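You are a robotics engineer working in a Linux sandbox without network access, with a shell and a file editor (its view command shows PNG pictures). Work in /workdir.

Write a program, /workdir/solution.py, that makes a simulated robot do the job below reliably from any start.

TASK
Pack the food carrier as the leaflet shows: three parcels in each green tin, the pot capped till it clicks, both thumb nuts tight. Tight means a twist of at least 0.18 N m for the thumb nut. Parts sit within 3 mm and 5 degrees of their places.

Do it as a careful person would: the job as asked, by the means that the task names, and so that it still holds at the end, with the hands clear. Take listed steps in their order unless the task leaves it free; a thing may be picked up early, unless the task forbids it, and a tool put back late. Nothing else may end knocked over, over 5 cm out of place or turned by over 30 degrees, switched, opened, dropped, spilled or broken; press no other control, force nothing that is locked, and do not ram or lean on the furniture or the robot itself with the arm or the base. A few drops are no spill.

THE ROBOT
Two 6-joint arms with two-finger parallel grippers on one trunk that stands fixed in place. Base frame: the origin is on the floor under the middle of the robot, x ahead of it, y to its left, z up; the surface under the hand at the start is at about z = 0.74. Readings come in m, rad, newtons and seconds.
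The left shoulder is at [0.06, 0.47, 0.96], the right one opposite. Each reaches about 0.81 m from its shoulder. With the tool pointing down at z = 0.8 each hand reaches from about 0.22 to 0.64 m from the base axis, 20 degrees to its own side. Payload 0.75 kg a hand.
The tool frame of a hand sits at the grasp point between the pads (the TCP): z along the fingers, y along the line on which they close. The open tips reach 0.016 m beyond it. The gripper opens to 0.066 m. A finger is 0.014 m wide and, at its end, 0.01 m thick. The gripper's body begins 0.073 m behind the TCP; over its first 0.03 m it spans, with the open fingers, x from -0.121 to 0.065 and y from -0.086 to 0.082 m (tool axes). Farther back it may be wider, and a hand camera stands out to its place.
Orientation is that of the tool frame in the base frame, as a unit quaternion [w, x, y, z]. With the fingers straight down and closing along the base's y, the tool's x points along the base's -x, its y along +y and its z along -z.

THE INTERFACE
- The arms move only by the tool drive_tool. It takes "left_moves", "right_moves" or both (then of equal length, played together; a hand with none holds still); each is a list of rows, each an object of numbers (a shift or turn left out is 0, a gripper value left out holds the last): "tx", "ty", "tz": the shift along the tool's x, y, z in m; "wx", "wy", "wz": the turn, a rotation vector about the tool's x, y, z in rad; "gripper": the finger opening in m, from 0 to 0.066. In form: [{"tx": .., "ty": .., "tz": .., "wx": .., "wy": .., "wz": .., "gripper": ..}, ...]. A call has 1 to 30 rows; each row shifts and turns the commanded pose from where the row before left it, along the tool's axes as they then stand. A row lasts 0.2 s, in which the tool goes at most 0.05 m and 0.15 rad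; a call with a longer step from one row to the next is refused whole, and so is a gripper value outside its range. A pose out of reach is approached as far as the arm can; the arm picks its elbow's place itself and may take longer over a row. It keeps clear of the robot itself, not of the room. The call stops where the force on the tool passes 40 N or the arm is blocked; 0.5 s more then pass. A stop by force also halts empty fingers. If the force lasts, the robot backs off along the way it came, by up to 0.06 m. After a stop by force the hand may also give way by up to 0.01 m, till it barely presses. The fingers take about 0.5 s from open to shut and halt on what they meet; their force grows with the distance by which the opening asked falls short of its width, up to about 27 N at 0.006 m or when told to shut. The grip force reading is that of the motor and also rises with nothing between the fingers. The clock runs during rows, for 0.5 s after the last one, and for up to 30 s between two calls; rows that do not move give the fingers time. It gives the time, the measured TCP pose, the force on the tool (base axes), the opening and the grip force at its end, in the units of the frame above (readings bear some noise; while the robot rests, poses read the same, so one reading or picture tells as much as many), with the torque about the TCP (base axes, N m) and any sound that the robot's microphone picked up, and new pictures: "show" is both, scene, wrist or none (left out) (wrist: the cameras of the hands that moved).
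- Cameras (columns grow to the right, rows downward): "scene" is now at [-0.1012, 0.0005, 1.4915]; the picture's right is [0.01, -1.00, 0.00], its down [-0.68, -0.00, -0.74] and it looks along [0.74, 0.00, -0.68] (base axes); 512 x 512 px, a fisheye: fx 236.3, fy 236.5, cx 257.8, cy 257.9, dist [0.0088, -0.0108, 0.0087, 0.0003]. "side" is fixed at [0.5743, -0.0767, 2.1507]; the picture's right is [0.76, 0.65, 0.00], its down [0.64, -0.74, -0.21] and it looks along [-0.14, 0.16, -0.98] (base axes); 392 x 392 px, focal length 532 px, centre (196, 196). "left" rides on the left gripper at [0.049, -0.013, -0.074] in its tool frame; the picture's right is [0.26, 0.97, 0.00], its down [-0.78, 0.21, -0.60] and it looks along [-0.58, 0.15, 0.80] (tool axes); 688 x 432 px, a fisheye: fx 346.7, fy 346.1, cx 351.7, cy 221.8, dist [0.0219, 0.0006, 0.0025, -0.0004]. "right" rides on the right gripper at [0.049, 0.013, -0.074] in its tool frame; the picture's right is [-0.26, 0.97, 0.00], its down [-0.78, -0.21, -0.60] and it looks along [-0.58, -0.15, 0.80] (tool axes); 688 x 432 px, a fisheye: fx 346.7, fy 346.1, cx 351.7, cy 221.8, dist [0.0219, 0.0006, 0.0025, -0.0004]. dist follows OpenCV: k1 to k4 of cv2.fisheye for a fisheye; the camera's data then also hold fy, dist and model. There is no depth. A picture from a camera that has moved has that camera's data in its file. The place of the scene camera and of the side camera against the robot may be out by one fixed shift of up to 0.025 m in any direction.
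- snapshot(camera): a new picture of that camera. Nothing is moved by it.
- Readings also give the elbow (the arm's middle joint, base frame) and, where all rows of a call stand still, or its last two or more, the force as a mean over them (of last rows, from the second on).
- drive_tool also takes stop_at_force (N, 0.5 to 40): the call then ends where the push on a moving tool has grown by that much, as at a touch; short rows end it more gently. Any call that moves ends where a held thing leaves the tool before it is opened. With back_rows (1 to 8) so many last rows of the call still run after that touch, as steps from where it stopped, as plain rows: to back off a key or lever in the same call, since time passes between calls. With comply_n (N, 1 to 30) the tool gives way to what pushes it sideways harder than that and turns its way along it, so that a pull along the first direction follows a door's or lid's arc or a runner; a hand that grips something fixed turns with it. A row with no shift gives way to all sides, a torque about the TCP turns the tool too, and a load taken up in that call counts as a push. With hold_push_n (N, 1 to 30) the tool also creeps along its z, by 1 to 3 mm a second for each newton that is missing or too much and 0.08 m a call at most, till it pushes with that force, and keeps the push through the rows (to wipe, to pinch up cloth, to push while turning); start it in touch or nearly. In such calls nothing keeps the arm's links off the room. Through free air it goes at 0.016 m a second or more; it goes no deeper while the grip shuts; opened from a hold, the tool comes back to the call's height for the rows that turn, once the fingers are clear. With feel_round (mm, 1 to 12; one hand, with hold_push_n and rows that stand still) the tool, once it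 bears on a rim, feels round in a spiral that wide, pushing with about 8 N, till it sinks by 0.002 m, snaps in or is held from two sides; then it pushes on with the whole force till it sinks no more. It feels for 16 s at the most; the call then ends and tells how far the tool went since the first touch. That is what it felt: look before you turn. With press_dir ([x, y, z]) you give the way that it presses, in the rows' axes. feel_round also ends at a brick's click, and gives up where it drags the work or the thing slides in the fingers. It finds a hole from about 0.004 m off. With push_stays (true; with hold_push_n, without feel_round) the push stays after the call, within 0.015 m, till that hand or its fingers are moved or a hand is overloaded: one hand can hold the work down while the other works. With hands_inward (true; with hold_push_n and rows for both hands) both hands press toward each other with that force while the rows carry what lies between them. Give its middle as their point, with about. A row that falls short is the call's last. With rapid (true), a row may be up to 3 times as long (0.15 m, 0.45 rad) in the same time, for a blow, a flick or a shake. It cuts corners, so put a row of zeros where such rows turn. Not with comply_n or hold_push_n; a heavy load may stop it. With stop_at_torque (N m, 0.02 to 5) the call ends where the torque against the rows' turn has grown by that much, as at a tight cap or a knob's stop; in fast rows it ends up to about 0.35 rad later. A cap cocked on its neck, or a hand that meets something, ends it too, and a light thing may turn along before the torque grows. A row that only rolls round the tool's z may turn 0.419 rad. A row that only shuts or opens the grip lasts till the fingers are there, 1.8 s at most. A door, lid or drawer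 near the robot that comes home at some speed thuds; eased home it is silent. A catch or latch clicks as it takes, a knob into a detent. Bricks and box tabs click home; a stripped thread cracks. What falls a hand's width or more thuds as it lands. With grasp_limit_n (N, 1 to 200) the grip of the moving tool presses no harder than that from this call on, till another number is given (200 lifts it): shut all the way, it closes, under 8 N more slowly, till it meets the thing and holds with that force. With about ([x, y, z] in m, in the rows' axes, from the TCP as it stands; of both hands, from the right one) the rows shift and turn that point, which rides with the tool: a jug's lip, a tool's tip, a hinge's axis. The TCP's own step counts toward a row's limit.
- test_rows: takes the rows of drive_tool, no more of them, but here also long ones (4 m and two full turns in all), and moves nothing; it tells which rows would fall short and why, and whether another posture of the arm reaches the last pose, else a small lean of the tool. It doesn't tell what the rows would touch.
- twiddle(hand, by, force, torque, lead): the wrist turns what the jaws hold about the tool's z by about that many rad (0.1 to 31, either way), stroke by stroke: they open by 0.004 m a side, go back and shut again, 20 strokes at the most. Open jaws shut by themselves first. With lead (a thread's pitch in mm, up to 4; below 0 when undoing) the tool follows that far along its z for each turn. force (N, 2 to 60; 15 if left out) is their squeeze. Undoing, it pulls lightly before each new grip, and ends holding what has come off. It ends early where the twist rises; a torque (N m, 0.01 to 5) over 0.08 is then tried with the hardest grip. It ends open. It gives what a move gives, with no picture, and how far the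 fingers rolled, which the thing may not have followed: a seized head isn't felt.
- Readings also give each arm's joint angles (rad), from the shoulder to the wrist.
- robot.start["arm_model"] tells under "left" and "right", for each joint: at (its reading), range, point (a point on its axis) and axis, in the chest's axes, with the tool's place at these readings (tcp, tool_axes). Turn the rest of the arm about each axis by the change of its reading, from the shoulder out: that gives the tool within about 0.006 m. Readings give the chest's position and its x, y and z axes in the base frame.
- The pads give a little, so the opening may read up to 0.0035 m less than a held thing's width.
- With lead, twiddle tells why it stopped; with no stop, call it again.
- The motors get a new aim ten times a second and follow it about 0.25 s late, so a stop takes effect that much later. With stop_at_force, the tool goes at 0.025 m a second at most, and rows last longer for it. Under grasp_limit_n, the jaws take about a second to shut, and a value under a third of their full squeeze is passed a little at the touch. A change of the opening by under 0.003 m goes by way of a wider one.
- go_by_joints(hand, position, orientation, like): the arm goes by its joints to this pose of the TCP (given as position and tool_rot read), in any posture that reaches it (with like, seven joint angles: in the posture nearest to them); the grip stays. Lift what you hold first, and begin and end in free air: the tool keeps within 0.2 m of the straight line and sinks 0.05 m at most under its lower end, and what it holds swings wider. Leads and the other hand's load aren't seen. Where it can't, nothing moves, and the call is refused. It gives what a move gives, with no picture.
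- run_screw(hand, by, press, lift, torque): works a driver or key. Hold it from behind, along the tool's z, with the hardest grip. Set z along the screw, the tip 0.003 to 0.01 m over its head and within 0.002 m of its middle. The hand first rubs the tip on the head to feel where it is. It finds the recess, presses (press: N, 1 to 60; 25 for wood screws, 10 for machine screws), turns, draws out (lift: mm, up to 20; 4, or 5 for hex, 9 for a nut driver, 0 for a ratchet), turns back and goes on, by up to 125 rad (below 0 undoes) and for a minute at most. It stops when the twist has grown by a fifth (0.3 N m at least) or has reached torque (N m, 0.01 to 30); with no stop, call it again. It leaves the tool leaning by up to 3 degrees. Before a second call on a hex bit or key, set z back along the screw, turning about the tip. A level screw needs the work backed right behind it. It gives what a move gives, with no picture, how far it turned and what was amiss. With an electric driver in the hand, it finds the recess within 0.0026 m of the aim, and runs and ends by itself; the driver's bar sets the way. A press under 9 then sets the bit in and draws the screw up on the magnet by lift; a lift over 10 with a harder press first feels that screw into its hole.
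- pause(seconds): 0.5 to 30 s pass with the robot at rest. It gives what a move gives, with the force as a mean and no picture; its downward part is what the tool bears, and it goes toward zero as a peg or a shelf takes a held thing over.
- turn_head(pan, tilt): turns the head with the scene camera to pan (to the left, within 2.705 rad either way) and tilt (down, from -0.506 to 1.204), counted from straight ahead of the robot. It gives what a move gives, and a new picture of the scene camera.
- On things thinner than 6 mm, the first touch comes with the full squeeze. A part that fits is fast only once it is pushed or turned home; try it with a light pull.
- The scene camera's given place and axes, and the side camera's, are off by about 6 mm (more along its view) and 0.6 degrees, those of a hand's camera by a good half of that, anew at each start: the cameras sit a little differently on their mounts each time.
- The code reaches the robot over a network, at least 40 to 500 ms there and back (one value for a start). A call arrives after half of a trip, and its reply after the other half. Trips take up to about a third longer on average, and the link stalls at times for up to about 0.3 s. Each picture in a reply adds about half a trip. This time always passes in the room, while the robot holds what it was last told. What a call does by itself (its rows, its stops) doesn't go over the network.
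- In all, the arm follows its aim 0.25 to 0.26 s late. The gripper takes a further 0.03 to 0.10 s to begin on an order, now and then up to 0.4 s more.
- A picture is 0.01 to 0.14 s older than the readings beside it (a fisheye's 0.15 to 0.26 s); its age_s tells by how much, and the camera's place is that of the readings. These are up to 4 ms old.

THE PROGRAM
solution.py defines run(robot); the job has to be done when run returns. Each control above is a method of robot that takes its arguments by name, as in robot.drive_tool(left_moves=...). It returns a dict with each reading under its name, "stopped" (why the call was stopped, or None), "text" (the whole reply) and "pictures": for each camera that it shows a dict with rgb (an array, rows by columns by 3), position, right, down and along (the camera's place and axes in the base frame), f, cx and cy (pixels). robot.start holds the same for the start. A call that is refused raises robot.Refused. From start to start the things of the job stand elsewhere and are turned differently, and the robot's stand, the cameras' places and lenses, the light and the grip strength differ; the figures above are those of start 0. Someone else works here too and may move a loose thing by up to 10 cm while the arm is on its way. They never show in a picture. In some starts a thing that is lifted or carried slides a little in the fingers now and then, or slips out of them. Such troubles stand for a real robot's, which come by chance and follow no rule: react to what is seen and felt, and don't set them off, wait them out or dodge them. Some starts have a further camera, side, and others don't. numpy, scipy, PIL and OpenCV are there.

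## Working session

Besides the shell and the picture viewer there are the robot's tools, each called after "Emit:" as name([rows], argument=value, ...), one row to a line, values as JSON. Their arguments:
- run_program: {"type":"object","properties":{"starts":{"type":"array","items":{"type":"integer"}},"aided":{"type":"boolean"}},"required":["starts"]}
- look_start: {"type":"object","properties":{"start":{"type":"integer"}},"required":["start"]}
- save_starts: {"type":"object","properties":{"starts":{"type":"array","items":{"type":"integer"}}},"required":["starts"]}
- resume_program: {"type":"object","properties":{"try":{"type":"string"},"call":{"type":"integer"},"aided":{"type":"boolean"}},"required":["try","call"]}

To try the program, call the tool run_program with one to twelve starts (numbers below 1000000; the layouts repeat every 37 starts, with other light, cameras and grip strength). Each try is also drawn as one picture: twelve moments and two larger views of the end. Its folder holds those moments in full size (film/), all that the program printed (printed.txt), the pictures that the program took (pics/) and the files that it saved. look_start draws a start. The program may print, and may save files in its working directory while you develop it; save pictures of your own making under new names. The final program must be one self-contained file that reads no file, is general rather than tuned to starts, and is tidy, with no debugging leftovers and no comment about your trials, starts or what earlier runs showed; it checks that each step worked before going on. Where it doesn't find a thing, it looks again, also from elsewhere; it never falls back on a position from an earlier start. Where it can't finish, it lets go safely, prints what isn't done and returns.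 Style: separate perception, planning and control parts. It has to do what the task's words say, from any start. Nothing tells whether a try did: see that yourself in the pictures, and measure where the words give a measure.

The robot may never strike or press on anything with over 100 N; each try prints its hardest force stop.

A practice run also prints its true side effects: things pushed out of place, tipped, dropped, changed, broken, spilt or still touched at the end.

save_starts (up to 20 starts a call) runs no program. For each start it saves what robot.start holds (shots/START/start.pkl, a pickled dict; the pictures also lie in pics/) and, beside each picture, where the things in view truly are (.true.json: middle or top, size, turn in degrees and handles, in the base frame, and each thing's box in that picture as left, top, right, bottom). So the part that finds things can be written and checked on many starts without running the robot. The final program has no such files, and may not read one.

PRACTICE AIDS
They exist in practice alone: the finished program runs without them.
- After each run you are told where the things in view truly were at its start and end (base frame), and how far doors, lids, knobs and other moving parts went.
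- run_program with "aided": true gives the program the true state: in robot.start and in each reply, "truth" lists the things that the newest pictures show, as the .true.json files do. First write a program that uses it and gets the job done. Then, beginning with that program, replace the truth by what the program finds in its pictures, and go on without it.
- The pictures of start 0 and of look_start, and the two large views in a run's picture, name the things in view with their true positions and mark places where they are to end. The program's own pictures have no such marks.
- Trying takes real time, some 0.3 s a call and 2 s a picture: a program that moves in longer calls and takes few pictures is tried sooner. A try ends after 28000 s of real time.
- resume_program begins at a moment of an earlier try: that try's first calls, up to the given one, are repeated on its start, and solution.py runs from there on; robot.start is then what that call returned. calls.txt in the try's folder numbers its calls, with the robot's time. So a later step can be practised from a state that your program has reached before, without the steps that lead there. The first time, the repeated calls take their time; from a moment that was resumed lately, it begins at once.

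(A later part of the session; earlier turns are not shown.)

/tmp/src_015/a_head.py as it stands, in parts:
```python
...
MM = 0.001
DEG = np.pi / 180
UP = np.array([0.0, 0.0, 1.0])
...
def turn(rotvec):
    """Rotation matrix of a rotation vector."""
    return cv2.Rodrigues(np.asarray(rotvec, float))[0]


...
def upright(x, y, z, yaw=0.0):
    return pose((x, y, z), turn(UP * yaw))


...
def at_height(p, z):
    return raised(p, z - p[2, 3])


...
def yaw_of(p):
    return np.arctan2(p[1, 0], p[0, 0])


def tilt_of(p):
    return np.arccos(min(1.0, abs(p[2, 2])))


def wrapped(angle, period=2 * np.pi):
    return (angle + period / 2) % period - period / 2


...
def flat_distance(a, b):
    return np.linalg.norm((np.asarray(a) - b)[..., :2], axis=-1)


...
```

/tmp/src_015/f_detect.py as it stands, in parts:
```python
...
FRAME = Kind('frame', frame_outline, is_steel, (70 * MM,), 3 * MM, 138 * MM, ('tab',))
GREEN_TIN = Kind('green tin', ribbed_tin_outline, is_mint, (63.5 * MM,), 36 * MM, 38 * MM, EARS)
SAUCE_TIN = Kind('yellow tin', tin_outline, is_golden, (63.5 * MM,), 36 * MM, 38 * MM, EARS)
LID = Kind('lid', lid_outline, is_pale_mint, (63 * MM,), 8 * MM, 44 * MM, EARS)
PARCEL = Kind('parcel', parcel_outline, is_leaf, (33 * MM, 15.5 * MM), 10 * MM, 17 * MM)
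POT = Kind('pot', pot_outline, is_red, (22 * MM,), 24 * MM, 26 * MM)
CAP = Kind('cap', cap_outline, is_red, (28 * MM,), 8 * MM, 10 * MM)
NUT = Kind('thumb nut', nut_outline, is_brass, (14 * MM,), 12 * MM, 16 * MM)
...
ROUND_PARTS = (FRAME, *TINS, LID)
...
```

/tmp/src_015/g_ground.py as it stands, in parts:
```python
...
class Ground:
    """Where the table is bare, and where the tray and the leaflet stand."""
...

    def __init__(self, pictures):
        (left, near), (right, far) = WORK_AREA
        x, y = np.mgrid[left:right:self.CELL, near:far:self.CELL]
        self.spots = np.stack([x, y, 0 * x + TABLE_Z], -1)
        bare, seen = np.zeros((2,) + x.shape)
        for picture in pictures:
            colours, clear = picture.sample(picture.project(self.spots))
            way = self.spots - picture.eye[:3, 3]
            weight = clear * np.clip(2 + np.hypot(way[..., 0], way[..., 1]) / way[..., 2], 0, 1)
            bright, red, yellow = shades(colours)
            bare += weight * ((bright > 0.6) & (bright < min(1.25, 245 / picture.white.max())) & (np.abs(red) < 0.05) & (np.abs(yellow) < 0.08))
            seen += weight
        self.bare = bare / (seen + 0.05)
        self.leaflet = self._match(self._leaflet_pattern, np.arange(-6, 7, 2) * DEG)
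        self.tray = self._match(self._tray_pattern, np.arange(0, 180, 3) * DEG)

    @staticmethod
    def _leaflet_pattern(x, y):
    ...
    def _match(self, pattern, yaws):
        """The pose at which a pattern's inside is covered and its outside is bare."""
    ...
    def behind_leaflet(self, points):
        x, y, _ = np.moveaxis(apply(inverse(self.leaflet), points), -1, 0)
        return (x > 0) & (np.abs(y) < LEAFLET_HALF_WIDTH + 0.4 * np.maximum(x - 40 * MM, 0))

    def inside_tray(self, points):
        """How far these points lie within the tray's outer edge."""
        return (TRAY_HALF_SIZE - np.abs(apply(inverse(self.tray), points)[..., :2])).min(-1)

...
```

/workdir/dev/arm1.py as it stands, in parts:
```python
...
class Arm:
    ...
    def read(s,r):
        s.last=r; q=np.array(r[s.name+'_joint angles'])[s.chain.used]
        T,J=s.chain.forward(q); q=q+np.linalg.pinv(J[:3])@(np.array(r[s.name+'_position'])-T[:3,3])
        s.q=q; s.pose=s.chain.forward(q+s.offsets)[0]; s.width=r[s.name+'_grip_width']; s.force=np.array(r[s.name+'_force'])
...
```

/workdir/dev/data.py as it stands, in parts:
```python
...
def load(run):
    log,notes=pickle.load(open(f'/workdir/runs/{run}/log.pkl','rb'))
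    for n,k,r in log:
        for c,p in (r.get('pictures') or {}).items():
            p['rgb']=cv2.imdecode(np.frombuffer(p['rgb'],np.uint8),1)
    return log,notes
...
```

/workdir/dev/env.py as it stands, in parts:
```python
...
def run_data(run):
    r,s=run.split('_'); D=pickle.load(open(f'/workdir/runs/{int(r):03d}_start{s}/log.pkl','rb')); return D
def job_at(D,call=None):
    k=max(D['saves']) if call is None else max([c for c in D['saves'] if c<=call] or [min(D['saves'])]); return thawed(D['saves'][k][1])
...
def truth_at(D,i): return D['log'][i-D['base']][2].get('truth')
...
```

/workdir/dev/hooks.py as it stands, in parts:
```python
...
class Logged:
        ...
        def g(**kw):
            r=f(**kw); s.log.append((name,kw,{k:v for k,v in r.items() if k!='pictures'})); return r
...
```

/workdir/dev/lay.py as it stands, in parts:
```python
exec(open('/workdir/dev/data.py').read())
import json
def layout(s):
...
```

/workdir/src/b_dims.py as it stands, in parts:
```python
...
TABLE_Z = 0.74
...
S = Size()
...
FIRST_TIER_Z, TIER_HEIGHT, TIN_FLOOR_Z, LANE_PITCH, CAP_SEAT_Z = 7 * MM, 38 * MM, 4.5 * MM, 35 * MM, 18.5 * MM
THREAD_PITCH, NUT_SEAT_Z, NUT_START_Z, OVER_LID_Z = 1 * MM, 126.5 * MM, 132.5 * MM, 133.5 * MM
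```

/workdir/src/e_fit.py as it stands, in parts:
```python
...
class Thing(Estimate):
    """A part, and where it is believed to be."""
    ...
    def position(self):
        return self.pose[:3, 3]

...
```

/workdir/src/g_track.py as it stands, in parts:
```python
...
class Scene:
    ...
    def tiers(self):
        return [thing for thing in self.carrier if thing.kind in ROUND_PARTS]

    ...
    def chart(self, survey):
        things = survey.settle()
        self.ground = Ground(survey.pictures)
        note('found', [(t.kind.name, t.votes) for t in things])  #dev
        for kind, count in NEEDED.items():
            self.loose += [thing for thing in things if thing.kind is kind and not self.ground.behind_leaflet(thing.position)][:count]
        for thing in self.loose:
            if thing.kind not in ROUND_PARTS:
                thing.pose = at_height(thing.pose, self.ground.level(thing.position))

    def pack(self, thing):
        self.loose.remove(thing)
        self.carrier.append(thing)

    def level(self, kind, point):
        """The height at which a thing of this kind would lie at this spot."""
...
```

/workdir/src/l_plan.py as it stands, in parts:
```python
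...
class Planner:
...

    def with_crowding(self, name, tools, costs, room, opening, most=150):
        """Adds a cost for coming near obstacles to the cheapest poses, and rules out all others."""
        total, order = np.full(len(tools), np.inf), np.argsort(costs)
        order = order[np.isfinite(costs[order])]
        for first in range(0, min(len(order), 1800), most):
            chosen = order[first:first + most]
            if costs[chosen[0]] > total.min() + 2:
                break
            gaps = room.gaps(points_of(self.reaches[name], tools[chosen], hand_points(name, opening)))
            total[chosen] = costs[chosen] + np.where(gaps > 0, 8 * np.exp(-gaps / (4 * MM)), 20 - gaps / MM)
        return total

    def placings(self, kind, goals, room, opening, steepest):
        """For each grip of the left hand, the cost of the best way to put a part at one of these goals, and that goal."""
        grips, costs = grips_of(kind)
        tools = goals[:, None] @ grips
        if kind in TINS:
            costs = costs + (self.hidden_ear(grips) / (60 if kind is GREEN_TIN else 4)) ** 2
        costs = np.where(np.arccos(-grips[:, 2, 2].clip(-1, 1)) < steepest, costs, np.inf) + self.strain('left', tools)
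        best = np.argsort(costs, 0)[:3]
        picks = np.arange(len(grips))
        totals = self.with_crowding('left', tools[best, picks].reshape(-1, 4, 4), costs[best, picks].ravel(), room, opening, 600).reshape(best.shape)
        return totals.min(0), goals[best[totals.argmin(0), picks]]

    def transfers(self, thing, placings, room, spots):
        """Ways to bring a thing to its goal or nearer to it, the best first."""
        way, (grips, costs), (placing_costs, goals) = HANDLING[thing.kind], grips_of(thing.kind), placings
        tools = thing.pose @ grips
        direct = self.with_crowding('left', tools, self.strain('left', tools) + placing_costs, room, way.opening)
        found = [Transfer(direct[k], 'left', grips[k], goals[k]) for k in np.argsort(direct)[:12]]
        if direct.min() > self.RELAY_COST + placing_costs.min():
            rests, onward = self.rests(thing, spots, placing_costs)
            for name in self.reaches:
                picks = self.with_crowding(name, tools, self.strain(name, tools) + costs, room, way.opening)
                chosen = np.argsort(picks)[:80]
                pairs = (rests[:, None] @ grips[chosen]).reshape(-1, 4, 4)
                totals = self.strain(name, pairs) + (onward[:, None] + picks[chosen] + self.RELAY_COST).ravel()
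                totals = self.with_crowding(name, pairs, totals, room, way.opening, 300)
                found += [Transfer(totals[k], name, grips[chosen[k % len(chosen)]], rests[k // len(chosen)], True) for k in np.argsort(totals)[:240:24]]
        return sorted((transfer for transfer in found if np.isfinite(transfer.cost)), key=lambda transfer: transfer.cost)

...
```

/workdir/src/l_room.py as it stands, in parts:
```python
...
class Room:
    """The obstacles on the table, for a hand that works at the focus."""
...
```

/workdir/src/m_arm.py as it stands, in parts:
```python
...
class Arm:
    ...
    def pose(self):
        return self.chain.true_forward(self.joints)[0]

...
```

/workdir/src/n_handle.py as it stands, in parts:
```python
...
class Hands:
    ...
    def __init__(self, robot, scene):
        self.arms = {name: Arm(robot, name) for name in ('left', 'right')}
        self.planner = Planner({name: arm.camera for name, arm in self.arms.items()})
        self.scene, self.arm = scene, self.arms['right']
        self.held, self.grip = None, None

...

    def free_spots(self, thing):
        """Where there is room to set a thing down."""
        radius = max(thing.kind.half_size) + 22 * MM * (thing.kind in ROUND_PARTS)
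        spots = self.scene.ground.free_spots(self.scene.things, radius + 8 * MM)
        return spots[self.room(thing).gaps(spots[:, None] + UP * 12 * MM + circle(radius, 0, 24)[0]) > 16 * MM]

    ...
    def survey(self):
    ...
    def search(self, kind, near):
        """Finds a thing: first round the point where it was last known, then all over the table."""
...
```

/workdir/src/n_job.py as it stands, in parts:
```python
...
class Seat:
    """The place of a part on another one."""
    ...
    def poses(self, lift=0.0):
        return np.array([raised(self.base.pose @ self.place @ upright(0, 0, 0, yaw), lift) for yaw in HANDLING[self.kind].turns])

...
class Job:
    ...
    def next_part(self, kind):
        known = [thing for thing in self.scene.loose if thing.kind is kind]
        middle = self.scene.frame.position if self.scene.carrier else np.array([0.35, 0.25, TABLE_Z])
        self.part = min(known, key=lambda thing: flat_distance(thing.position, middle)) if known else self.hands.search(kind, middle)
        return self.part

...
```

```bash
cd /workdir && python3 - <<'E'
import cv2,numpy as np
ims=[]
for s in (7,9,10,15,23,3):
    im=cv2.imread(f'shots/{s}/pics/000_scene.png')[130:400,70:450]
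    ims.append(cv2.resize(im,None,fx=1.4,fy=1.4,interpolation=cv2.INTER_CUBIC))
cv2.imwrite('v/a.png',np.vstack([np.hstack(ims[:3]),np.hstack(ims[3:])]))
E
```

```text
(no output)
```

View /workdir/v/a.png

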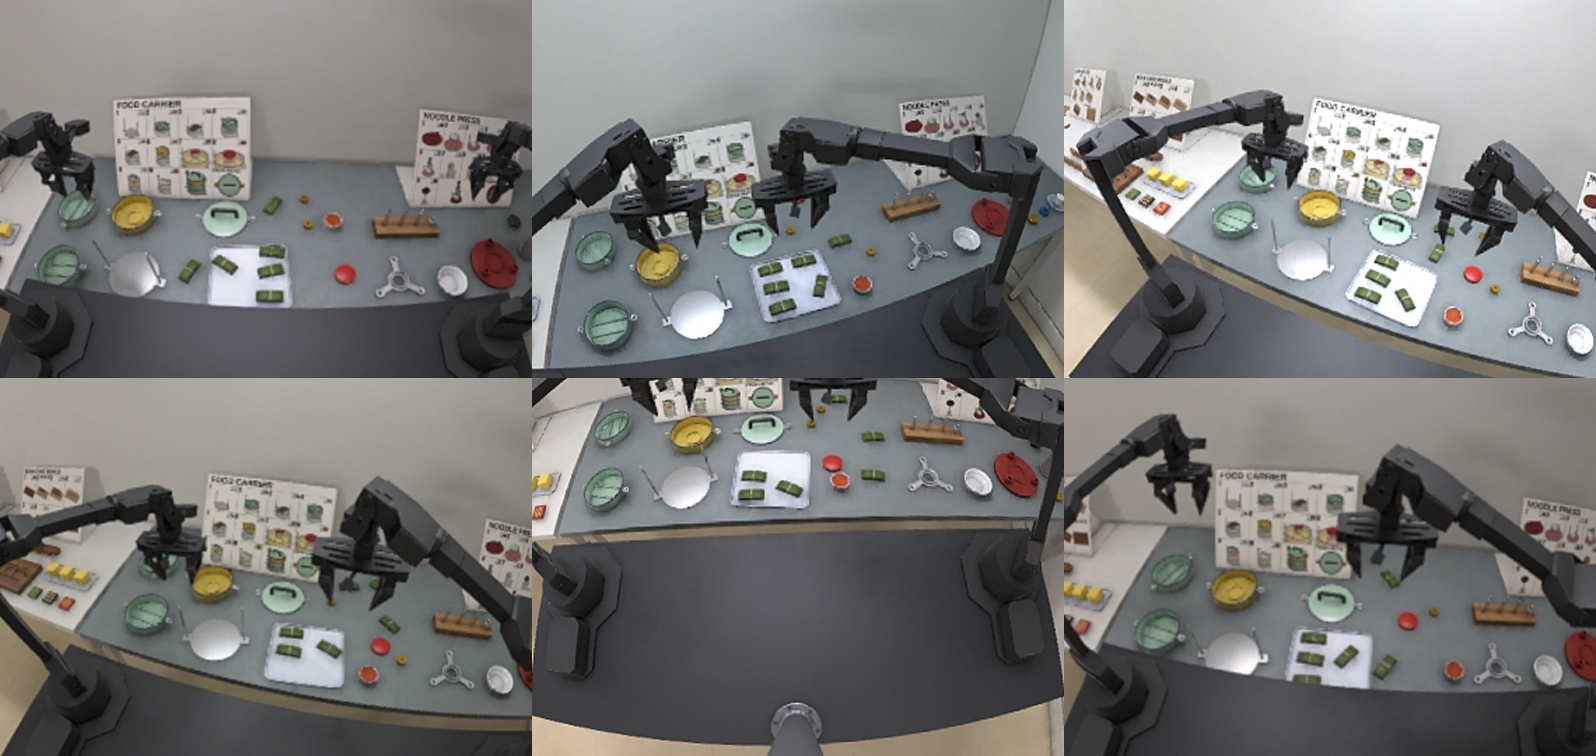

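```bash
cd /workdir && export OMP_NUM_THREADS=1 OPENBLAS_NUM_THREADS=1 && python3 - <<'E'
import re
s=open('src/g_ground.py').read()
s=s.replace("""    def __init__(self, pictures):
        (left""","""    def __init__(self, pictures, things):
        (left""")
s=s.replace("""        self.tray = self._match(self._tray_pattern, np.arange(0, 180, 3) * DEG)
""","""        self.tray = self._match(self._tray_pattern, np.arange(0, 180, 3) * DEG)
        self.flat = self._flat_ground(things)
""")
s=s[:s.index("    def free_spots")]+'''    def _flat_ground(self, things):
        """Where there is nothing but the table or the tray's floor, once these things are out of the way."""
        flat = self.bare > 0.4
        for thing in things:
            flat |= flat_distance(self.spots, thing.position) < max(thing.kind.half_size) + 0.5 * min(thing.kind.height, 40 * MM) + 8 * MM
        inside = self.inside_tray(self.spots)
        flat = ((flat & (inside < -4 * MM)) | (inside > 12 * MM)) & ~self.behind_leaflet(self.spots)
        return cv2.medianBlur(flat.astype(np.uint8), 3)

    def free_spots(self, radius):
        """Spots with so much flat ground round them."""
        roomy = cv2.distanceTransform(np.pad(self.flat, 1), cv2.DIST_L2, 5)[1:-1, 1:-1] * self.CELL > radius
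        spots = self.spots[::3, ::3][roomy[::3, ::3]]
        spots[:, 2] = self.level(spots)
        return spots
'''
open('src/g_ground.py','w').write(s)
s=open('src/g_track.py').read()
s=s.replace("Ground(survey.pictures)","Ground(survey.pictures, things)")
open('src/g_track.py','w').write(s)
s=open('src/n_handle.py').read()
s=s.replace("free_spots(self.scene.things, radius + 8 * MM)","free_spots(radius + 8 * MM)")
open('src/n_handle.py','w').write(s)
s=open('src/l_plan.py').read()
s=s.replace("""    def with_crowding(self, name, tools, costs, room, opening, most=150):
        \"\"\"Adds a cost for coming near obstacles to the cheapest poses, and rules out all others.\"\"\"""","""    def with_crowding(self, name, tools, costs, room, opening, beyond=2.0):
        \"\"\"Adds a cost for coming near obstacles. Poses that cost so much more than the best one are ruled out.\"\"\"""")
s=s.replace("""        for first in range(0, min(len(order), 1800), most):
            chosen = order[first:first + most]
            if costs[chosen[0]] > total.min() + 2:""","""        for first in range(0, min(len(order), 2400), 200):
            chosen = order[first:first + 200]
            if costs[chosen[0]] > total.min() + beyond:""")
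s=s.replace("best = np.argsort(costs, 0)[:3]","best = np.argsort(costs, 0)[:2]")
s=s.replace("room, opening, 600).reshape","room, opening, np.inf).reshape").replace("room, way.opening, 300)","room, way.opening)")
open('src/l_plan.py','w').write(s)
E
cat > dev/layouts.py <<'E'
# plans the whole job on the true layouts
exec(open('/workdir/dev/env.py').read())
import json
names={'carrier frame':FRAME,'ribbed tin':GREEN_TIN,'sauce tin':SAUCE_TIN,'carrier lid':LID,'steamed leaf parcel':PARCEL,'chilli paste pot':POT,'pot cap':CAP,'thumb nut':NUT}
D=run_data('23_9')
def layout(s):
    T={}
    for f in glob.glob(f'/workdir/shots/{s}/pics/*.true.json'):
        d=json.load(open(f)); d=d if isinstance(d,list) else d.get('things',d)
        for t in d: T[(t['name'],tuple(np.round(t['centre'],3)))]=t
    job=job_at(D,60); sc=job.scene; sc.carrier=[]
    sc.loose=[Thing(names[t['name']],upright(*t['centre'][:2],t['centre'][2]-names[t['name']].height/2,t['yaw']*DEG)) for t in T.values() if t['name'] in names]
    for t in sc.loose: t.pose=at_height(t.pose,TABLE_Z+(4*MM if t.position[2]>0.742 and t.kind not in ROUND_PARTS else 0))
    fr=[t for t in sc.loose if t.kind is FRAME][0]; lid=[t for t in sc.loose if t.kind is LID][0]; yel=[t for t in sc.loose if t.kind is SAUCE_TIN][0]
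    tray=[t for t in T.values() if t['name']=='parcel tray']; g=sc.ground
    g.tray=upright(*tray[0]['centre'][:2],TABLE_Z,np.pi/2) if tray else upright(*(fr.position[:2]+(0.02,-0.24)),TABLE_Z,np.pi/2)
    g.leaflet=upright(max(lid.position[0],yel.position[0])+0.072,g.tray[1,3]+0.2,TABLE_Z)
    g.bare=((g.spots[...,0]>g.tray[0,3]-0.11)&(g.spots[...,1]>g.tray[1,3]-0.42)&(g.spots[...,1]<fr.position[1]+0.36))*1.0
    g.flat=g._flat_ground(sc.loose); sc.pack(fr)
    return job
def plan(job,kind,seat,lift,opening,steepest=np.pi):
    h=job.hands; sc=job.scene; thing=job.next_part(kind); t0=time.time()
    room=Room(sc.ground,sc.tiers if kind not in ROUND_PARTS else [sc.frame],seat.base.position)
    pl=h.planner.placings(kind,seat.poses(lift),room,opening,steepest); out=''
    for k in range(4):
        trs=h.planner.transfers(thing,pl,h.room(thing,thing.position),h.free_spots(thing))
        if not trs: out+=f'NONE{thing.position[:2]*1e3}y{yaw_of(thing.pose)/DEG:.0f}'; break
        t=trs[0]; out+=f"{t.arm[0] if t.is_relay else 'D'}{t.cost:.0f}"+('!' if t.cost>15 else '')+(f'^{tilt_of(t.grip)/DEG:.0f}' if tilt_of(t.grip)>29*DEG else '')
        if not t.is_relay: break
        thing.pose=t.goal
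    else: out+='LOOP'
    thing.pose=seat.poses()[0]; sc.pack(thing); job.slow=max(getattr(job,'slow',0),time.time()-t0)
    return kind.name[:3]+':'+out
def whole(job):
    sc=job.scene; o=[]
    for n in range(2):
        o.append(plan(job,GREEN_TIN,Seat(GREEN_TIN,sc.frame,pose(UP*sc.next_tier_height)),0,20*MM))
        for lane in (0,-1,1): o.append(plan(job,PARCEL,Seat(PARCEL,sc.tiers[-1],pose((0,lane*LANE_PITCH,TIN_FLOOR_Z))),12.5*MM if lane else 6*MM if n==0 else 3*MM,32*MM))
    o.append(plan(job,SAUCE_TIN,Seat(SAUCE_TIN,sc.frame,pose(UP*sc.next_tier_height)),0,20*MM))
    o.append(plan(job,POT,Seat(POT,sc.tiers[-1],pose(UP*TIN_FLOOR_Z)),0.5*MM,57*MM,21*DEG))
    o.append(plan(job,CAP,Seat(CAP,sc.carrier[-1],pose(UP*CAP_SEAT_Z)),0,64*MM,21*DEG))
    o.append(plan(job,LID,Seat(LID,sc.frame,pose(UP*sc.next_tier_height)),0,20*MM))
    for side in (-1,1): o.append(plan(job,NUT,Seat(NUT,sc.frame,pose((side*S.rod_x,0,NUT_START_Z))),0,36*MM,1*DEG))
    return o
for s in map(int,sys.argv[1:]):
    job=layout(s); o=whole(job); print(s,f'{job.slow:.0f}s',' '.join(x for x in o if re.search('NONE|LOOP|!|\\^',x)),flush=True)
E
sed -i 's/^import json/import json,re/' dev/layouts.py
(python3 dev/layouts.py $(seq 0 18) > /tmp/l1.txt 2>&1 &  python3 dev/layouts.py $(seq 19 36) > /tmp/l2.txt 2>&1; wait); cat /tmp/l1.txt /tmp/l2.txt
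```

```text
0 2s 
1 1s 
2 1s par:NONE[ 666. -173.]y-49 lid:l10^41D0
3 2s thu:r10^40D6
4 2s par:D10^32 par:D9^37 lid:D9^41
5 3s thu:r9^35l7D3
6 2s par:NONE[ 612. -115.]y138
7 2s par:D7^35
8 2s lid:D4^31
9 4s par:r9r7r7r7LOOP par:r7r7r7r7LOOP lid:r7^35D2 thu:r28!l7D3 thu:r30!l7D4
10 1s par:D9^37 par:NONE[641. -37.]y-85 thu:r8^30D3
11 5s lid:D9^41 thu:r8r8^30r9^30r8^30LOOP
12 2s lid:D4^31
13 2s par:NONE[ 641. -190.]y-62
14 2s 
15 2s par:NONE[659. -75.]y-77 par:NONE[ 698. -173.]y-47 thu:r8^35D3
16 2s 
17 2s 
18 2s thu:l8^30D4
19 2s 
20 1s 
21 1s 
22 3s lid:r6^35D1
23 1s par:NONE[ 703. -164.]y91 thu:r8^30D3 thu:r9^35D3
24 2s par:r8^30D3 thu:r7^30D2
25 3s lid:r8^40D1
26 2s 
27 2s lid:D7^40
28 7s lid:r8^35D2 thu:r7r7r7r7LOOP
29 2s thu:r8^30D3
30 2s 
31 2s 
32 2s lid:l10^41D0 thu:r10^35D5
33 2s 
34 4s lid:r8^40D1 thu:r7^30r7l6D2
35 2s 
36 2s par:D10^37
```

```bash
cd /workdir && export OMP_NUM_THREADS=1 OPENBLAS_NUM_THREADS=1 && cat > dev/misfits.py <<'E'
# true misfit of each packed part against what the program measured
exec(open('/workdir/dev/env.py').read())
import re
for run in sys.argv[1:]:
    D=run_data(run); r,s=run.split('_'); print('==',run)
    for line in open(f'/workdir/runs/{int(r):03d}_start{s}/notes.txt'):
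        m=re.match(r' *(\d+) packed parcel \[(.*?)\].*\[(.*?)\]\s*$',line)
        if not m: continue
        i=int(m[1]); p=np.array(m[2].split(),float)*MM; T=truth_at(D,i)
        if not T: continue
        par=min([t for t in T if 'parcel' in t['name'] and 'tray' not in t['name']],key=lambda t:np.linalg.norm(t['centre']-p-UP*0.0085))
        tin=min([t for t in T if t['name']=='ribbed tin'],key=lambda t:np.linalg.norm(t['centre']-p-UP*0.015))
        R=turn(UP*tin['yaw']*DEG); d=(np.array(par['centre'])-tin['centre'])@R*1e3; lane=round(d[1]/35); d[1]-=35*lane
        est=np.array(m[3].split(),float); e=est[:3]@R
        print(i,lane,'true',d[:2],f"z{d[2]:.1f} yaw {wrapped(par['yaw']-tin['yaw'],180):.1f} tilt {par['tilt']}  | est",e[:2],est[5], '<<<' if np.hypot(*d[:2])>2.3 or par['tilt']>2 else '')
E
python3 dev/misfits.py 23_2 23_5 23_7 23_9 23_10 23_16 18_0 18_4 18_13 18_19
```

```text
== 23_2
114 0 true [-2.  -0.1] z-6.0 yaw 1.0 tilt 0  | est [-1.6 -0.3] 1.4 
145 1 true [-0.4  0.1] z-6.0 yaw 0.0 tilt 0  | est [-1.  0.] -0.8 
192 -1 true [ 0.4 -0.1] z-6.0 yaw 0.0 tilt 0  | est [0.5 0.6] -0.2 
271 0 true [-1.1  0.9] z-6.0 yaw 0.0 tilt 0  | est [-1.2  0.2] -2.8 
== 23_5
103 0 true [-1.   0.2] z-6.0 yaw 0.0 tilt 0  | est [-1.2 -0.2] -0.1 
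150 1 true [2.1 0.2] z-6.0 yaw 0.0 tilt 0  | est [2.5 0.1] -0.1 
195 -1 true [0.2 1.5] z-6.0 yaw 0.0 tilt 0  | est [0.2 0.7] 0.2 
275 0 true [-0.2 -1. ] z-6.0 yaw 1.0 tilt 0  | est [ 0.6 -1. ] 0.6 
== 23_7
105 0 true [ 1.2 -0.8] z-6.0 yaw 0.0 tilt 0  | est [ 0.6 -1.1] 0.2 
134 1 true [ 0.4 -0.3] z-6.0 yaw -1.0 tilt 0  | est [ 0.4 -0.9] -0.2 
162 -1 true [-1.2 -0.9] z-6.0 yaw 0.0 tilt 0  | est [-0.3 -0.9] 0.1 
219 0 true [0. 0.] z-6.0 yaw -1.0 tilt 0  | est [ 0.5 -0.8] 0.0 
274 1 true [-0.8  0.5] z-6.0 yaw -1.0 tilt 0  | est [-0.4 -1.4] 0.1 
330 -1 true [ 0.6 -4.6] z-6.0 yaw 0.0 tilt 0  | est [ 0.7 -4.6] 0.5 <<<
== 23_9
126 0 true [-1.1 -0.9] z-6.0 yaw 0.0 tilt 0  | est [-1.1 -1.4] 0.2 
150 1 true [0.2 2.1] z-6.0 yaw 0.0 tilt 0  | est [-0.3  2. ] -0.2 
200 -1 true [-1.  1.] z-6.0 yaw 0.0 tilt 0  | est [-0.4  0.6] 0.1 
275 0 true [0. 0.] z-6.0 yaw 0.0 tilt 0  | est [0.8 0.7] 0.6 
322 1 true [0.1 0.1] z-6.0 yaw 0.0 tilt 0  | est [ 0.2 -1.1] 0.0 
371 -1 true [-1.1 -1. ] z-6.0 yaw 0.0 tilt 0  | est [-0.4 -0.4] -0.3 
== 23_10
106 0 true [-1.  0.] z-6.0 yaw 2.0 tilt 0  | est [-0.7  0.1] 2.4 
133 1 true [-0.4  0. ] z-6.0 yaw 0.0 tilt 0  | est [ 0.3 -1. ] -0.2 
156 -1 true [ 0.4 -0. ] z-6.0 yaw 0.0 tilt 0  | est [0.6 0.6] -1.2 
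209 0 true [-1. -1.] z-6.0 yaw 0.0 tilt 0  | est [-0.5 -1.5] -0.0 
233 1 true [-0.4  1. ] z-6.0 yaw 0.0 tilt 0  | est [-0.6 -1.5] -0.0 
== 23_16
107 0 true [ 2.1 -0.7] z-6.0 yaw 1.0 tilt 0  | est [2.8 0.2] 1.3 
137 1 true [-0.9  0.2] z-6.0 yaw 0.0 tilt 0  | est [-0.5  0. ] -1.9 
165 -1 true [-0.4  1.6] z-6.0 yaw 0.0 tilt 0  | est [0.6 1.2] -0.3 
226 0 true [ 0.1 -1. ] z-6.0 yaw 0.0 tilt 0  | est [-0.3 -1.4] 0.0 
297 1 true [-0.4 -0.6] z-6.0 yaw 0.0 tilt 0  | est [-0.7 -0.5] 0.5 
341 -1 true [-0.8  1.5] z-6.0 yaw 0.0 tilt 0  | est [-0.7  1.1] 0.0 
== 18_0
== 18_4
== 18_13
== 18_19
```

```bash
cd /workdir && grep -E "TROUBLE" runs/0{13,14,15,16,17,18,23}_start*/notes.txt | cut -c6-120 | awk '{k=$1; sub(/\/notes.txt:.*/,"",k); if (c[k]++<5) print}' | sed 's/\/notes.txt//; s/: the commanded.*//' | head -70
```

```text
014_start0:119 TROUBLE the carrier is not where it was
014_start0:133 TROUBLE the carrier is not where it was
014_start0:144 TROUBLE the carrier is not where it was
014_start0:155 TROUBLE the carrier is not where it was
014_start13: 63 TROUBLE the green tin is not where it was
014_start13:129 TROUBLE the carrier is not where it was
014_start13:143 TROUBLE the carrier is not where it was
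014_start13:154 TROUBLE the carrier is not where it was
014_start13:165 TROUBLE the carrier is not where it was
014_start19:123 TROUBLE the carrier is not where it was
014_start19:137 TROUBLE the carrier is not where it was
014_start19:148 TROUBLE the carrier is not where it was
014_start19:159 TROUBLE the carrier is not where it was
014_start4: 90 TROUBLE the carrier is not where it was
014_start4:163 TROUBLE the carrier is not where it was
014_start4:177 TROUBLE the carrier is not where it was
014_start4:188 TROUBLE the carrier is not where it was
015_start0:142 TROUBLE the right arm stopped in row 2 (right hand): the force on the tool changed by as m
015_start13:220 TROUBLE the fingers missed the cap
015_start19: 63 TROUBLE the left arm stopped in row 18 (left hand): the held thing left the tool; the com
015_start19:160 TROUBLE the fingers missed the pot
015_start4:262 TROUBLE the left arm stopped in row 4 (left hand): the force on the tool changed by as muc
015_start4:328 TROUBLE the left arm stopped in row 3 (left hand): the force on the tool changed by as muc
018_start0:151 TROUBLE something is in the way of the right hand
018_start0:339 TROUBLE the thumb nut is not where it was
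018_start19: 93 TROUBLE the left arm stopped in row 1 (left hand): the held thing left the tool; the comm
018_start19:106 TROUBLE the green tin is not where it was
018_start19:378 TROUBLE the right arm stopped in row 7 (right hand): the held thing left the tool; the co
018_start4:395 TROUBLE the left arm cannot go there
018_start4:397 TROUBLE the left arm fell short
023_start10:233 TROUBLE the parcel is out of reach
023_start10:238 TROUBLE the parcel is out of reach
023_start10:243 TROUBLE the parcel is out of reach
023_start10:248 TROUBLE the parcel is out of reach
023_start16:263 TROUBLE the parcel has shifted in the fingers
023_start16:744 TROUBLE the left arm stopped in row 12 (left hand): the held thing left the tool; the com
023_start2:326 TROUBLE the carrier is not where it was
023_start2:359 TROUBLE the carrier is not where it was
023_start2:370 TROUBLE the carrier is not where it was
023_start2:381 TROUBLE the carrier is not where it was
023_start5:287 TROUBLE the right arm stopped in row 7 (right hand): the held thing left the tool; the com
023_start5:327 TROUBLE the parcel has shifted in the fingers
023_start5:355 TROUBLE the parcel has shifted in the fingers
023_start5:382 TROUBLE the parcel has shifted in the fingers
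023_start7:235 TROUBLE the parcel has shifted in the fingers
023_start7:284 TROUBLE the left arm stopped in row 4 (left hand): the held thing left the tool; the comma
023_start7:299 TROUBLE the left arm stopped in row 5 (left hand): the held thing left the tool; the comma
023_start7:588 TROUBLE something is in the way of the right hand
023_start9:509 TROUBLE the lid is out of reach
023_start9:514 TROUBLE the lid is out of reach
023_start9:519 TROUBLE the lid is out of reach
023_start9:524 TROUBLE the lid is out of reach
```

```bash
cd /workdir && export OMP_NUM_THREADS=1 OPENBLAS_NUM_THREADS=1 && cat > /tmp/p2.py <<'E'
exec(open('/workdir/dev/env.py').read())
for run,i in (('15_19',63),('18_19',93),('18_19',378),('23_5',287),('23_7',284),('23_7',299)):
    D=run_data(run); r,s=run.split('_')
    L=[l.rstrip()[:150] for l in open(f'/workdir/runs/{int(r):03d}_start{s}/notes.txt') if l[:3].strip().isdigit() and i-4<=int(l[:3])<=i+9 and (' p [' in l and int(l[:3])<=i or 'held ' in l or 'found' in l)]
    print('==',run,i); print('\n'.join(L))
E
python3 /tmp/p2.py; awk '$1>=575 && $1<=600' runs/023_start7/notes.txt | cut -c1-170;  awk '$1>=388 && $1<=398' runs/018_start4/notes.txt | cut -c1-250
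```

```text
== 15_19 63
 59   l p [342.3 519.5 769.6] e [ 0.2  0.2 -0.5  0.   0.2 -0.1] F [ 1.4 -0.4  6.1] w 2.40
 60   l p [341.5 519.2 802.8] e [-0.6 -0.1 -2.3 -0.2  0.4 -0.3] F [ -1.9  -0.6 -11.9] w 2.40
 61 held green tin [277.2 513.7 774.2] yaw 85.8 tilt 0.7 err [-1.9 -2.1  1.2] yaw -0.2 truetilt 0
 63   l p [325.5 380.3 892.3] e [133.9 160.6 -22.   -0.3  -0.  107.2] F [2.  0.3 5.9] w 0.00 stopped in row 18 (left hand): the held thing left the to
 63 TROUBLE the left arm stopped in row 18 (left hand): the held thing left the tool; the commanded pose is now the measured one
 68 found green tin [302.4 454.4 740.3] yaw 38.5 tilt 0.1 err [-1.6 -2.6  0.3] yaw -0.5 truetilt 0
== 18_19 93
 89   l p [565.1 469.3 767.5] e [-0.5 -0.6 -1.8 -0.1  0.4 -0.2] F [ 6.4 -0.9  3.2] w 2.50
 90   l p [564.5 469.3 801.8] e [-1.  -0.6 -2.5 -0.1  0.4 -0.5] F [-0.7 -0.3 -8.4] w 0.00
 91 held green tin [515.7 506.  741.1] yaw 44.5 tilt 0.7 err [-0.4 -2.8  1.1] yaw -0.5 truetilt 0
 93   l p [567.4 469.2 809.3] e [ 250.4  230.9 -136.5    0.1   -1.6  -45.3] F [2.1 0.8 3.7] w 0.00 stopped in row 1 (left hand): the held thing left t
 93 TROUBLE the left arm stopped in row 1 (left hand): the held thing left the tool; the commanded pose is now the measured one
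 98 found green tin [515.1 506.3 740.1] yaw 44.5 tilt 0.1 err [-0.9 -2.7  0.1] yaw -0.5 truetilt 0
== 18_19 378
374   r p [ 482.6 -277.8  782.5] e [ 0.4 -0.6  0.2 -0.2  0.3 -0.1] F [1.2 1.  4.3] w 42.00
376   r p [ 482.2 -276.9  762.1] e [ 0.   0.5 -0.1  0.2  0.  -0.1] F [0.1 0.9 4. ] w 42.00
377   r p [ 482.  -277.   761.7] e [-0.2  0.4 -0.5  0.2 -0.  -0. ] F [-0.1 -0.2  5.2] w 24.90
378   r p [ 483.3 -278.1  797.3] e [ 1.1 -0.7  0.  -0.1 -0.1 -0.1] F [-4.  -1.9 -1.5] w 0.10 stopped in row 7 (right hand): the held thing left the to
378 TROUBLE the right arm stopped in row 7 (right hand): the held thing left the tool; the commanded pose is now the measured one
383 found thumb nut [ 484.2 -278.1  740. ] yaw 3.3 tilt 0.1 err [-2.8 -3.1 -0. ] yaw -30.7 truetilt 0
== 23_5 287
283   r p [ 428.3 -311.7  782.3] e [ 0.2  0.9 -0.3  0.2  0.   0.2] F [ 1.  -0.1  4.9] w 42.00
285   r p [ 427.3 -313.6  761.5] e [-0.6 -1.  -0.2 -0.3  0.4 -0.4] F [-0.3 -0.6  5.4] w 42.00
286   r p [ 427.5 -313.2  760.2] e [-0.4 -0.7 -1.5 -0.2  0.  -0.3] F [1.3 0.9 4.8] w 28.10
287   r p [ 429.5 -313.1  796.8] e [ 1.6 -0.5  0.1 -0.2  0.  -0.2] F [ 1.3 -0.3  0.8] w 0.00 stopped in row 7 (right hand): the held thing left the to
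287 TROUBLE the right arm stopped in row 7 (right hand): the held thing left the tool; the commanded pose is now the measured one
292 found parcel [ 428.7 -310.7  740.1] yaw 139.7 tilt 0.0 err [-7.3  0.3 -0.4] yaw -0.3 truetilt 0
== 23_7 284
280   l p [540.2 -10.7 783.8] e [ 0.7 -0.6 -2.  -0.1 -0.1  0. ] F [ 0.7 -1.   2.5] w 42.10
282   l p [538.9  -9.8 764.5] e [-0.6  0.3 -0.3  0.1  0.2  0. ] F [-14.6  12.5   4.9] w 42.10
283   l p [540.3 -10.7 765.5] e [ 0.8 -0.6  0.6 -0.1  0.   0. ] F [-5.3  4.4  3.5] w 27.40
284   l p [541.  -11.7 788.3] e [  1.5  -1.6 -11.5  -0.2  -0.3  -0. ] F [-3.4  1.9  4.2] w 5.30 stopped in row 4 (left hand): the held thing left the 
284 TROUBLE the left arm stopped in row 4 (left hand): the held thing left the tool; the commanded pose is now the measured one
289 found parcel [535.  -22.5 739.8] yaw 149.5 tilt 0.1 err [ 3.  -1.5 -0.7] yaw -0.5 truetilt 0
== 23_7 299
295   l p [534.1 -17.8 784.9] e [-0.4  0.7 -0.8  0.3  0.1 -0.1] F [-0.7  0.8  3.8] w 41.40
297   l p [536.3 -18.8 765.5] e [ 1.7 -0.   0.7 -0.2  0.1  0.1] F [-15.6  12.9   5. ] w 41.40
298   l p [537.7 -19.7 765.1] e [ 3.1 -0.9  0.3 -0.8 -0.4  0.1] F [ 7.7 -8.2  1.3] w 27.60
299   l p [536.1 -18.1 787.9] e [  1.5   0.7 -11.9  -0.4   0.    0. ] F [-8.5  8.1  2.8] w 2.40 stopped in row 5 (left hand): the held thing left the 
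299 TROUBLE the left arm stopped in row 5 (left hand): the held thing left the tool; the commanded pose is now the measured one
304 found parcel [528.9 -29.7 739.8] yaw 149.5 tilt 0.1 err [ 3.9 -2.7 -0.7] yaw -0.5 truetilt 0
575 test ok
576   l p [305.6 345.4 944.4] e [ 1.  -0.9  1.1 -0.6 -0.2  0. ] F [-0.6  0.1  1.4] w 66.00 
577   fit lid [-2.2 -6.   0.   0.   0.   1.1] support 0.67 0.98
577 frame frame [284.7 338.8 739.7] yaw 79.3 tilt 0.0 err [ 5.6 -1.2 -0.3] yaw -0.7 truetilt 0
577 == checkpoint step 14 t  cpu 84.21
578 test ok
579   l p [ 329.3  499.2 1029.3] e [-0.7 -0.8 -0.7 -0.3  0.1 -0.1] F [0.3 0.4 4.2] w 66.00 
580 test ok
581 test ok
581 plan thumb nut right relay 7.64 tilt 20.00 grip [-2.7 -1.6 22.2] goal [324.  48. 744.]
582 test ok
583   r p [ 559.9 -107.9  817.5] e [-1.7  0.2 -4.7 -0.5  0.6  0.2] F [1.  1.3 5.2] w 66.00 
584   fit thumb nut [-1.1 -0.2 -0.  -0.  -0.   0.6] support 0.97 0.97
584 seen thumb nut [ 562.8 -106.2  740. ] yaw 12.0 tilt 0.0 err [ 1.8 -2.2 -0. ] yaw 21.0 truetilt 0
585   r p [ 560.5 -107.7  781.5] e [ 0.1  0.6 -0.7 -0.2  0.1  0.1] F [1.8 1.1 3.5] w 42.50 
586   fit thumb nut [ 0.1 -0.3 -0.1 -0.  -0.  -0.1] support 0.97 0.97
586 near thumb nut [ 562.9 -106.4  739.9] yaw 11.9 tilt 0.0 err [ 1.9 -2.4 -0.1] yaw 20.9 truetilt 0
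587   r p [ 560.8 -110.3  759.3] e [ 0.2 -1.8 -2.8  0.1  0.   0.1] F [4.9 4.5 2.4] w 42.50 
588   r p [ 562.5 -108.4  765.8] e [ 1.9  0.1  3.7 -0.1  0.  -0.6] F [-2.6 -1.5 -5. ] w 42.50 
588 TROUBLE something is in the way of the right hand
589   r p [ 562.6 -108.2  766.3] e [ 2.   0.3  4.2 -0.1  0.  -0.5] F [-2.1 -1.8 -6.5] w 42.50 
590   r p [ 563.3 -107.5  818.1] e [ 0.7  0.7  1.8  0.2 -0.7  0.4] F [19.6 13.7 -4.7] w 42.50 
591 test ok
592   r p [ 500.6 -157.5  935.7] e [-2.5 -0.9 -3.5 -0.2 -0.3  0.1] F [ 0.9 -0.2  3. ] w 66.10 
593   fit thumb nut [-0.7  0.  -0.1  0.  -0.  -0.1] support 0.80 0.80
593 found thumb nut [ 563.6 -106.1  739.9] yaw 25.0 tilt 0.0 err [ 2.6 -2.1 -0.1] yaw 34.0 truetilt 0
594 test ok
595 test ok
595 plan thumb nut right relay 7.64 tilt 20.00 grip [-3.1 -0.8 22.2] goal [324.  48. 744.]
596 test ok
597   r p [ 562.  -105.1  824.3] e [0.9 3.1 2.2 0.3 0.1 0.3] F [2.3 1.9 4.5] w 66.10 
598   fit thumb nut [-0.4 -0.2 -0.   0.  -0.   0.4] support 0.93 0.93
598 seen thumb nut [ 563.2 -106.3  739.9] yaw 25.4 tilt 0.0 err [ 2.2 -2.3 -0.1] yaw 34.4 truetilt 0
599   r p [ 559.3 -108.5  781.5] e [-1.5 -0.2 -0.7 -0.1 -0.1  0.2] F [1.6 1.7 4.2] w 42.00 
600   fit thumb nut [-0.5  0.  -0.1 -0.  -0.  -0.1] support 0.97 0.97
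600 near thumb nut [ 562.7 -106.2  739.8] yaw 25.3 tilt 0.0 err [ 1.7 -2.2 -0.2] yaw 34.3 truetilt 0
388   l p [399.5 262.2 893.4] e [-0.4 -1.2  0.4 -0.1 -0.  -0.2] F [ 0.8 -1.1  4.9] w 25.10 
389   fit thumb nut [-0.1  0.1  0.1 -0.   0.5  0.3] support 0.75 0.85
389 held thumb nut [397.6 265.  872. ] yaw 51.5 tilt 0.5 err [-4.4  1.  -0. ] yaw 87.5 truetilt 0
389 == checkpoint nut on t  cpu 67.40
390   l p [396.  267.3 891.4] e [  -3.9    4.    -1.6    2.6    1.8 -155.2] F [-3.3  2.5  0.5] w 25.00 the arm has no room for the strokes fingers rolled: 2.321 strokes: 5
390 ['fingers rolled: 2.321', 'strokes: 5', 'stopped: the arm has no room for the strokes']
391 nut [{'name': 'thumb nut', 'centre': [0.337, 0.121, 0.879], 'size': [0.026, 0.025, 0.016], 'yaw': -119.0, 'tilt': 0, 'foot_top_z': [0.871, 0.887]}, {'name': 'thumb nut', 'centre': [0.404, 0.265, 0.88], 'size': [0.026, 0.025, 0.016], 'yaw': 16.0, 
392   l p [396.  267.2 891.4] e [  -3.9    3.9   -1.6    2.6    1.8 -155.2] F [-2.   3.9  0.3] w 25.00 
393   l p [394.8 265.  891.5] e [-1.2 -2.2  0.1  0.1 -0.1 -0.6] F [-2.9  2.4 -0.7] w 36.90 
394   l p [395.9 263.6 942. ] e [ 1.1 -1.4  5.5 -0.2 -0.8  0. ] F [ 1.3  0.2 -7.5] w 36.90 
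395 test left hand would fall short: row 1 (row 1: joint 6 at its end (1 is at the shoulder); short by 0.01 m and 0.017 rad; another posture of the arm reaches the last pose)
395 TROUBLE the left arm cannot go there
396   l p [396.1 263.5 942.4] e [ 1.3 -1.5  5.9 -0.3 -0.9  0. ] F [ 1.5 -0.2 -6.7] w 36.90 
397   l p [395.2 264.1 950.2] e [ -0.9   0.6 -42.2   0.1   0.1   0.1] F [ 1.1  0.1 -6.9] w 36.90 fell short left hand out of reach, approached as far as the arm can: row 2 (row 2: joint 6 at its end (1 is at the shoulder); short by 0.016 m and 0.017 
397 TROUBLE the left arm fell short
398   l p [395.3 264.  950.5] e [ 0.1 -0.1  0.3  0.  -0.1 -0.1] F [ 1.5  0.  -6.3] w 36.90 
```

```bash
cd /workdir && export OMP_NUM_THREADS=1 OPENBLAS_NUM_THREADS=1 && python3 dev/held.py NUT 18_0 18_13 18_19 18_4 23_7 23_16; ./pv.py 4 1.5 crop=200,130,470,400 18_0:278,284 18_13:335,394 23_7:520,530 23_16:560,570
```

```text
18_0 284 True [ 0.8  0.7 -1.4  2.2  0.4 -0.4] [0.73, 0.77] tilt 22.7 [0]
18_0 380 True [-0.5  0.2  0.4  1.7  3.1  0.4] [0.78, 0.9] tilt 1.7 [1]
18_13 335 True [-0.  -0.   0.2 19.5 13.9  1.6] [0.6, 0.64] tilt 24.0 [0]
18_13 394 True [-0.5 -0.9  1.3  6.3 23.2 -1.3] [0.6, 0.65] tilt 24.0 [0]
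18_19 419 True [ 0.1 -0.2  0.6 11.1 18.7  1.1] [0.8, 0.8] tilt 2.2 [22]
23_16 597 True [-0.5 -0.2 -0.2  0.1  2.7 -0.6] [0.65, 0.87] tilt 2.4 [4]
48 [0.29, 0.27, 0.39, 3.34, 4.61, 0.55] [0.64, 0.75, 0.875]
```

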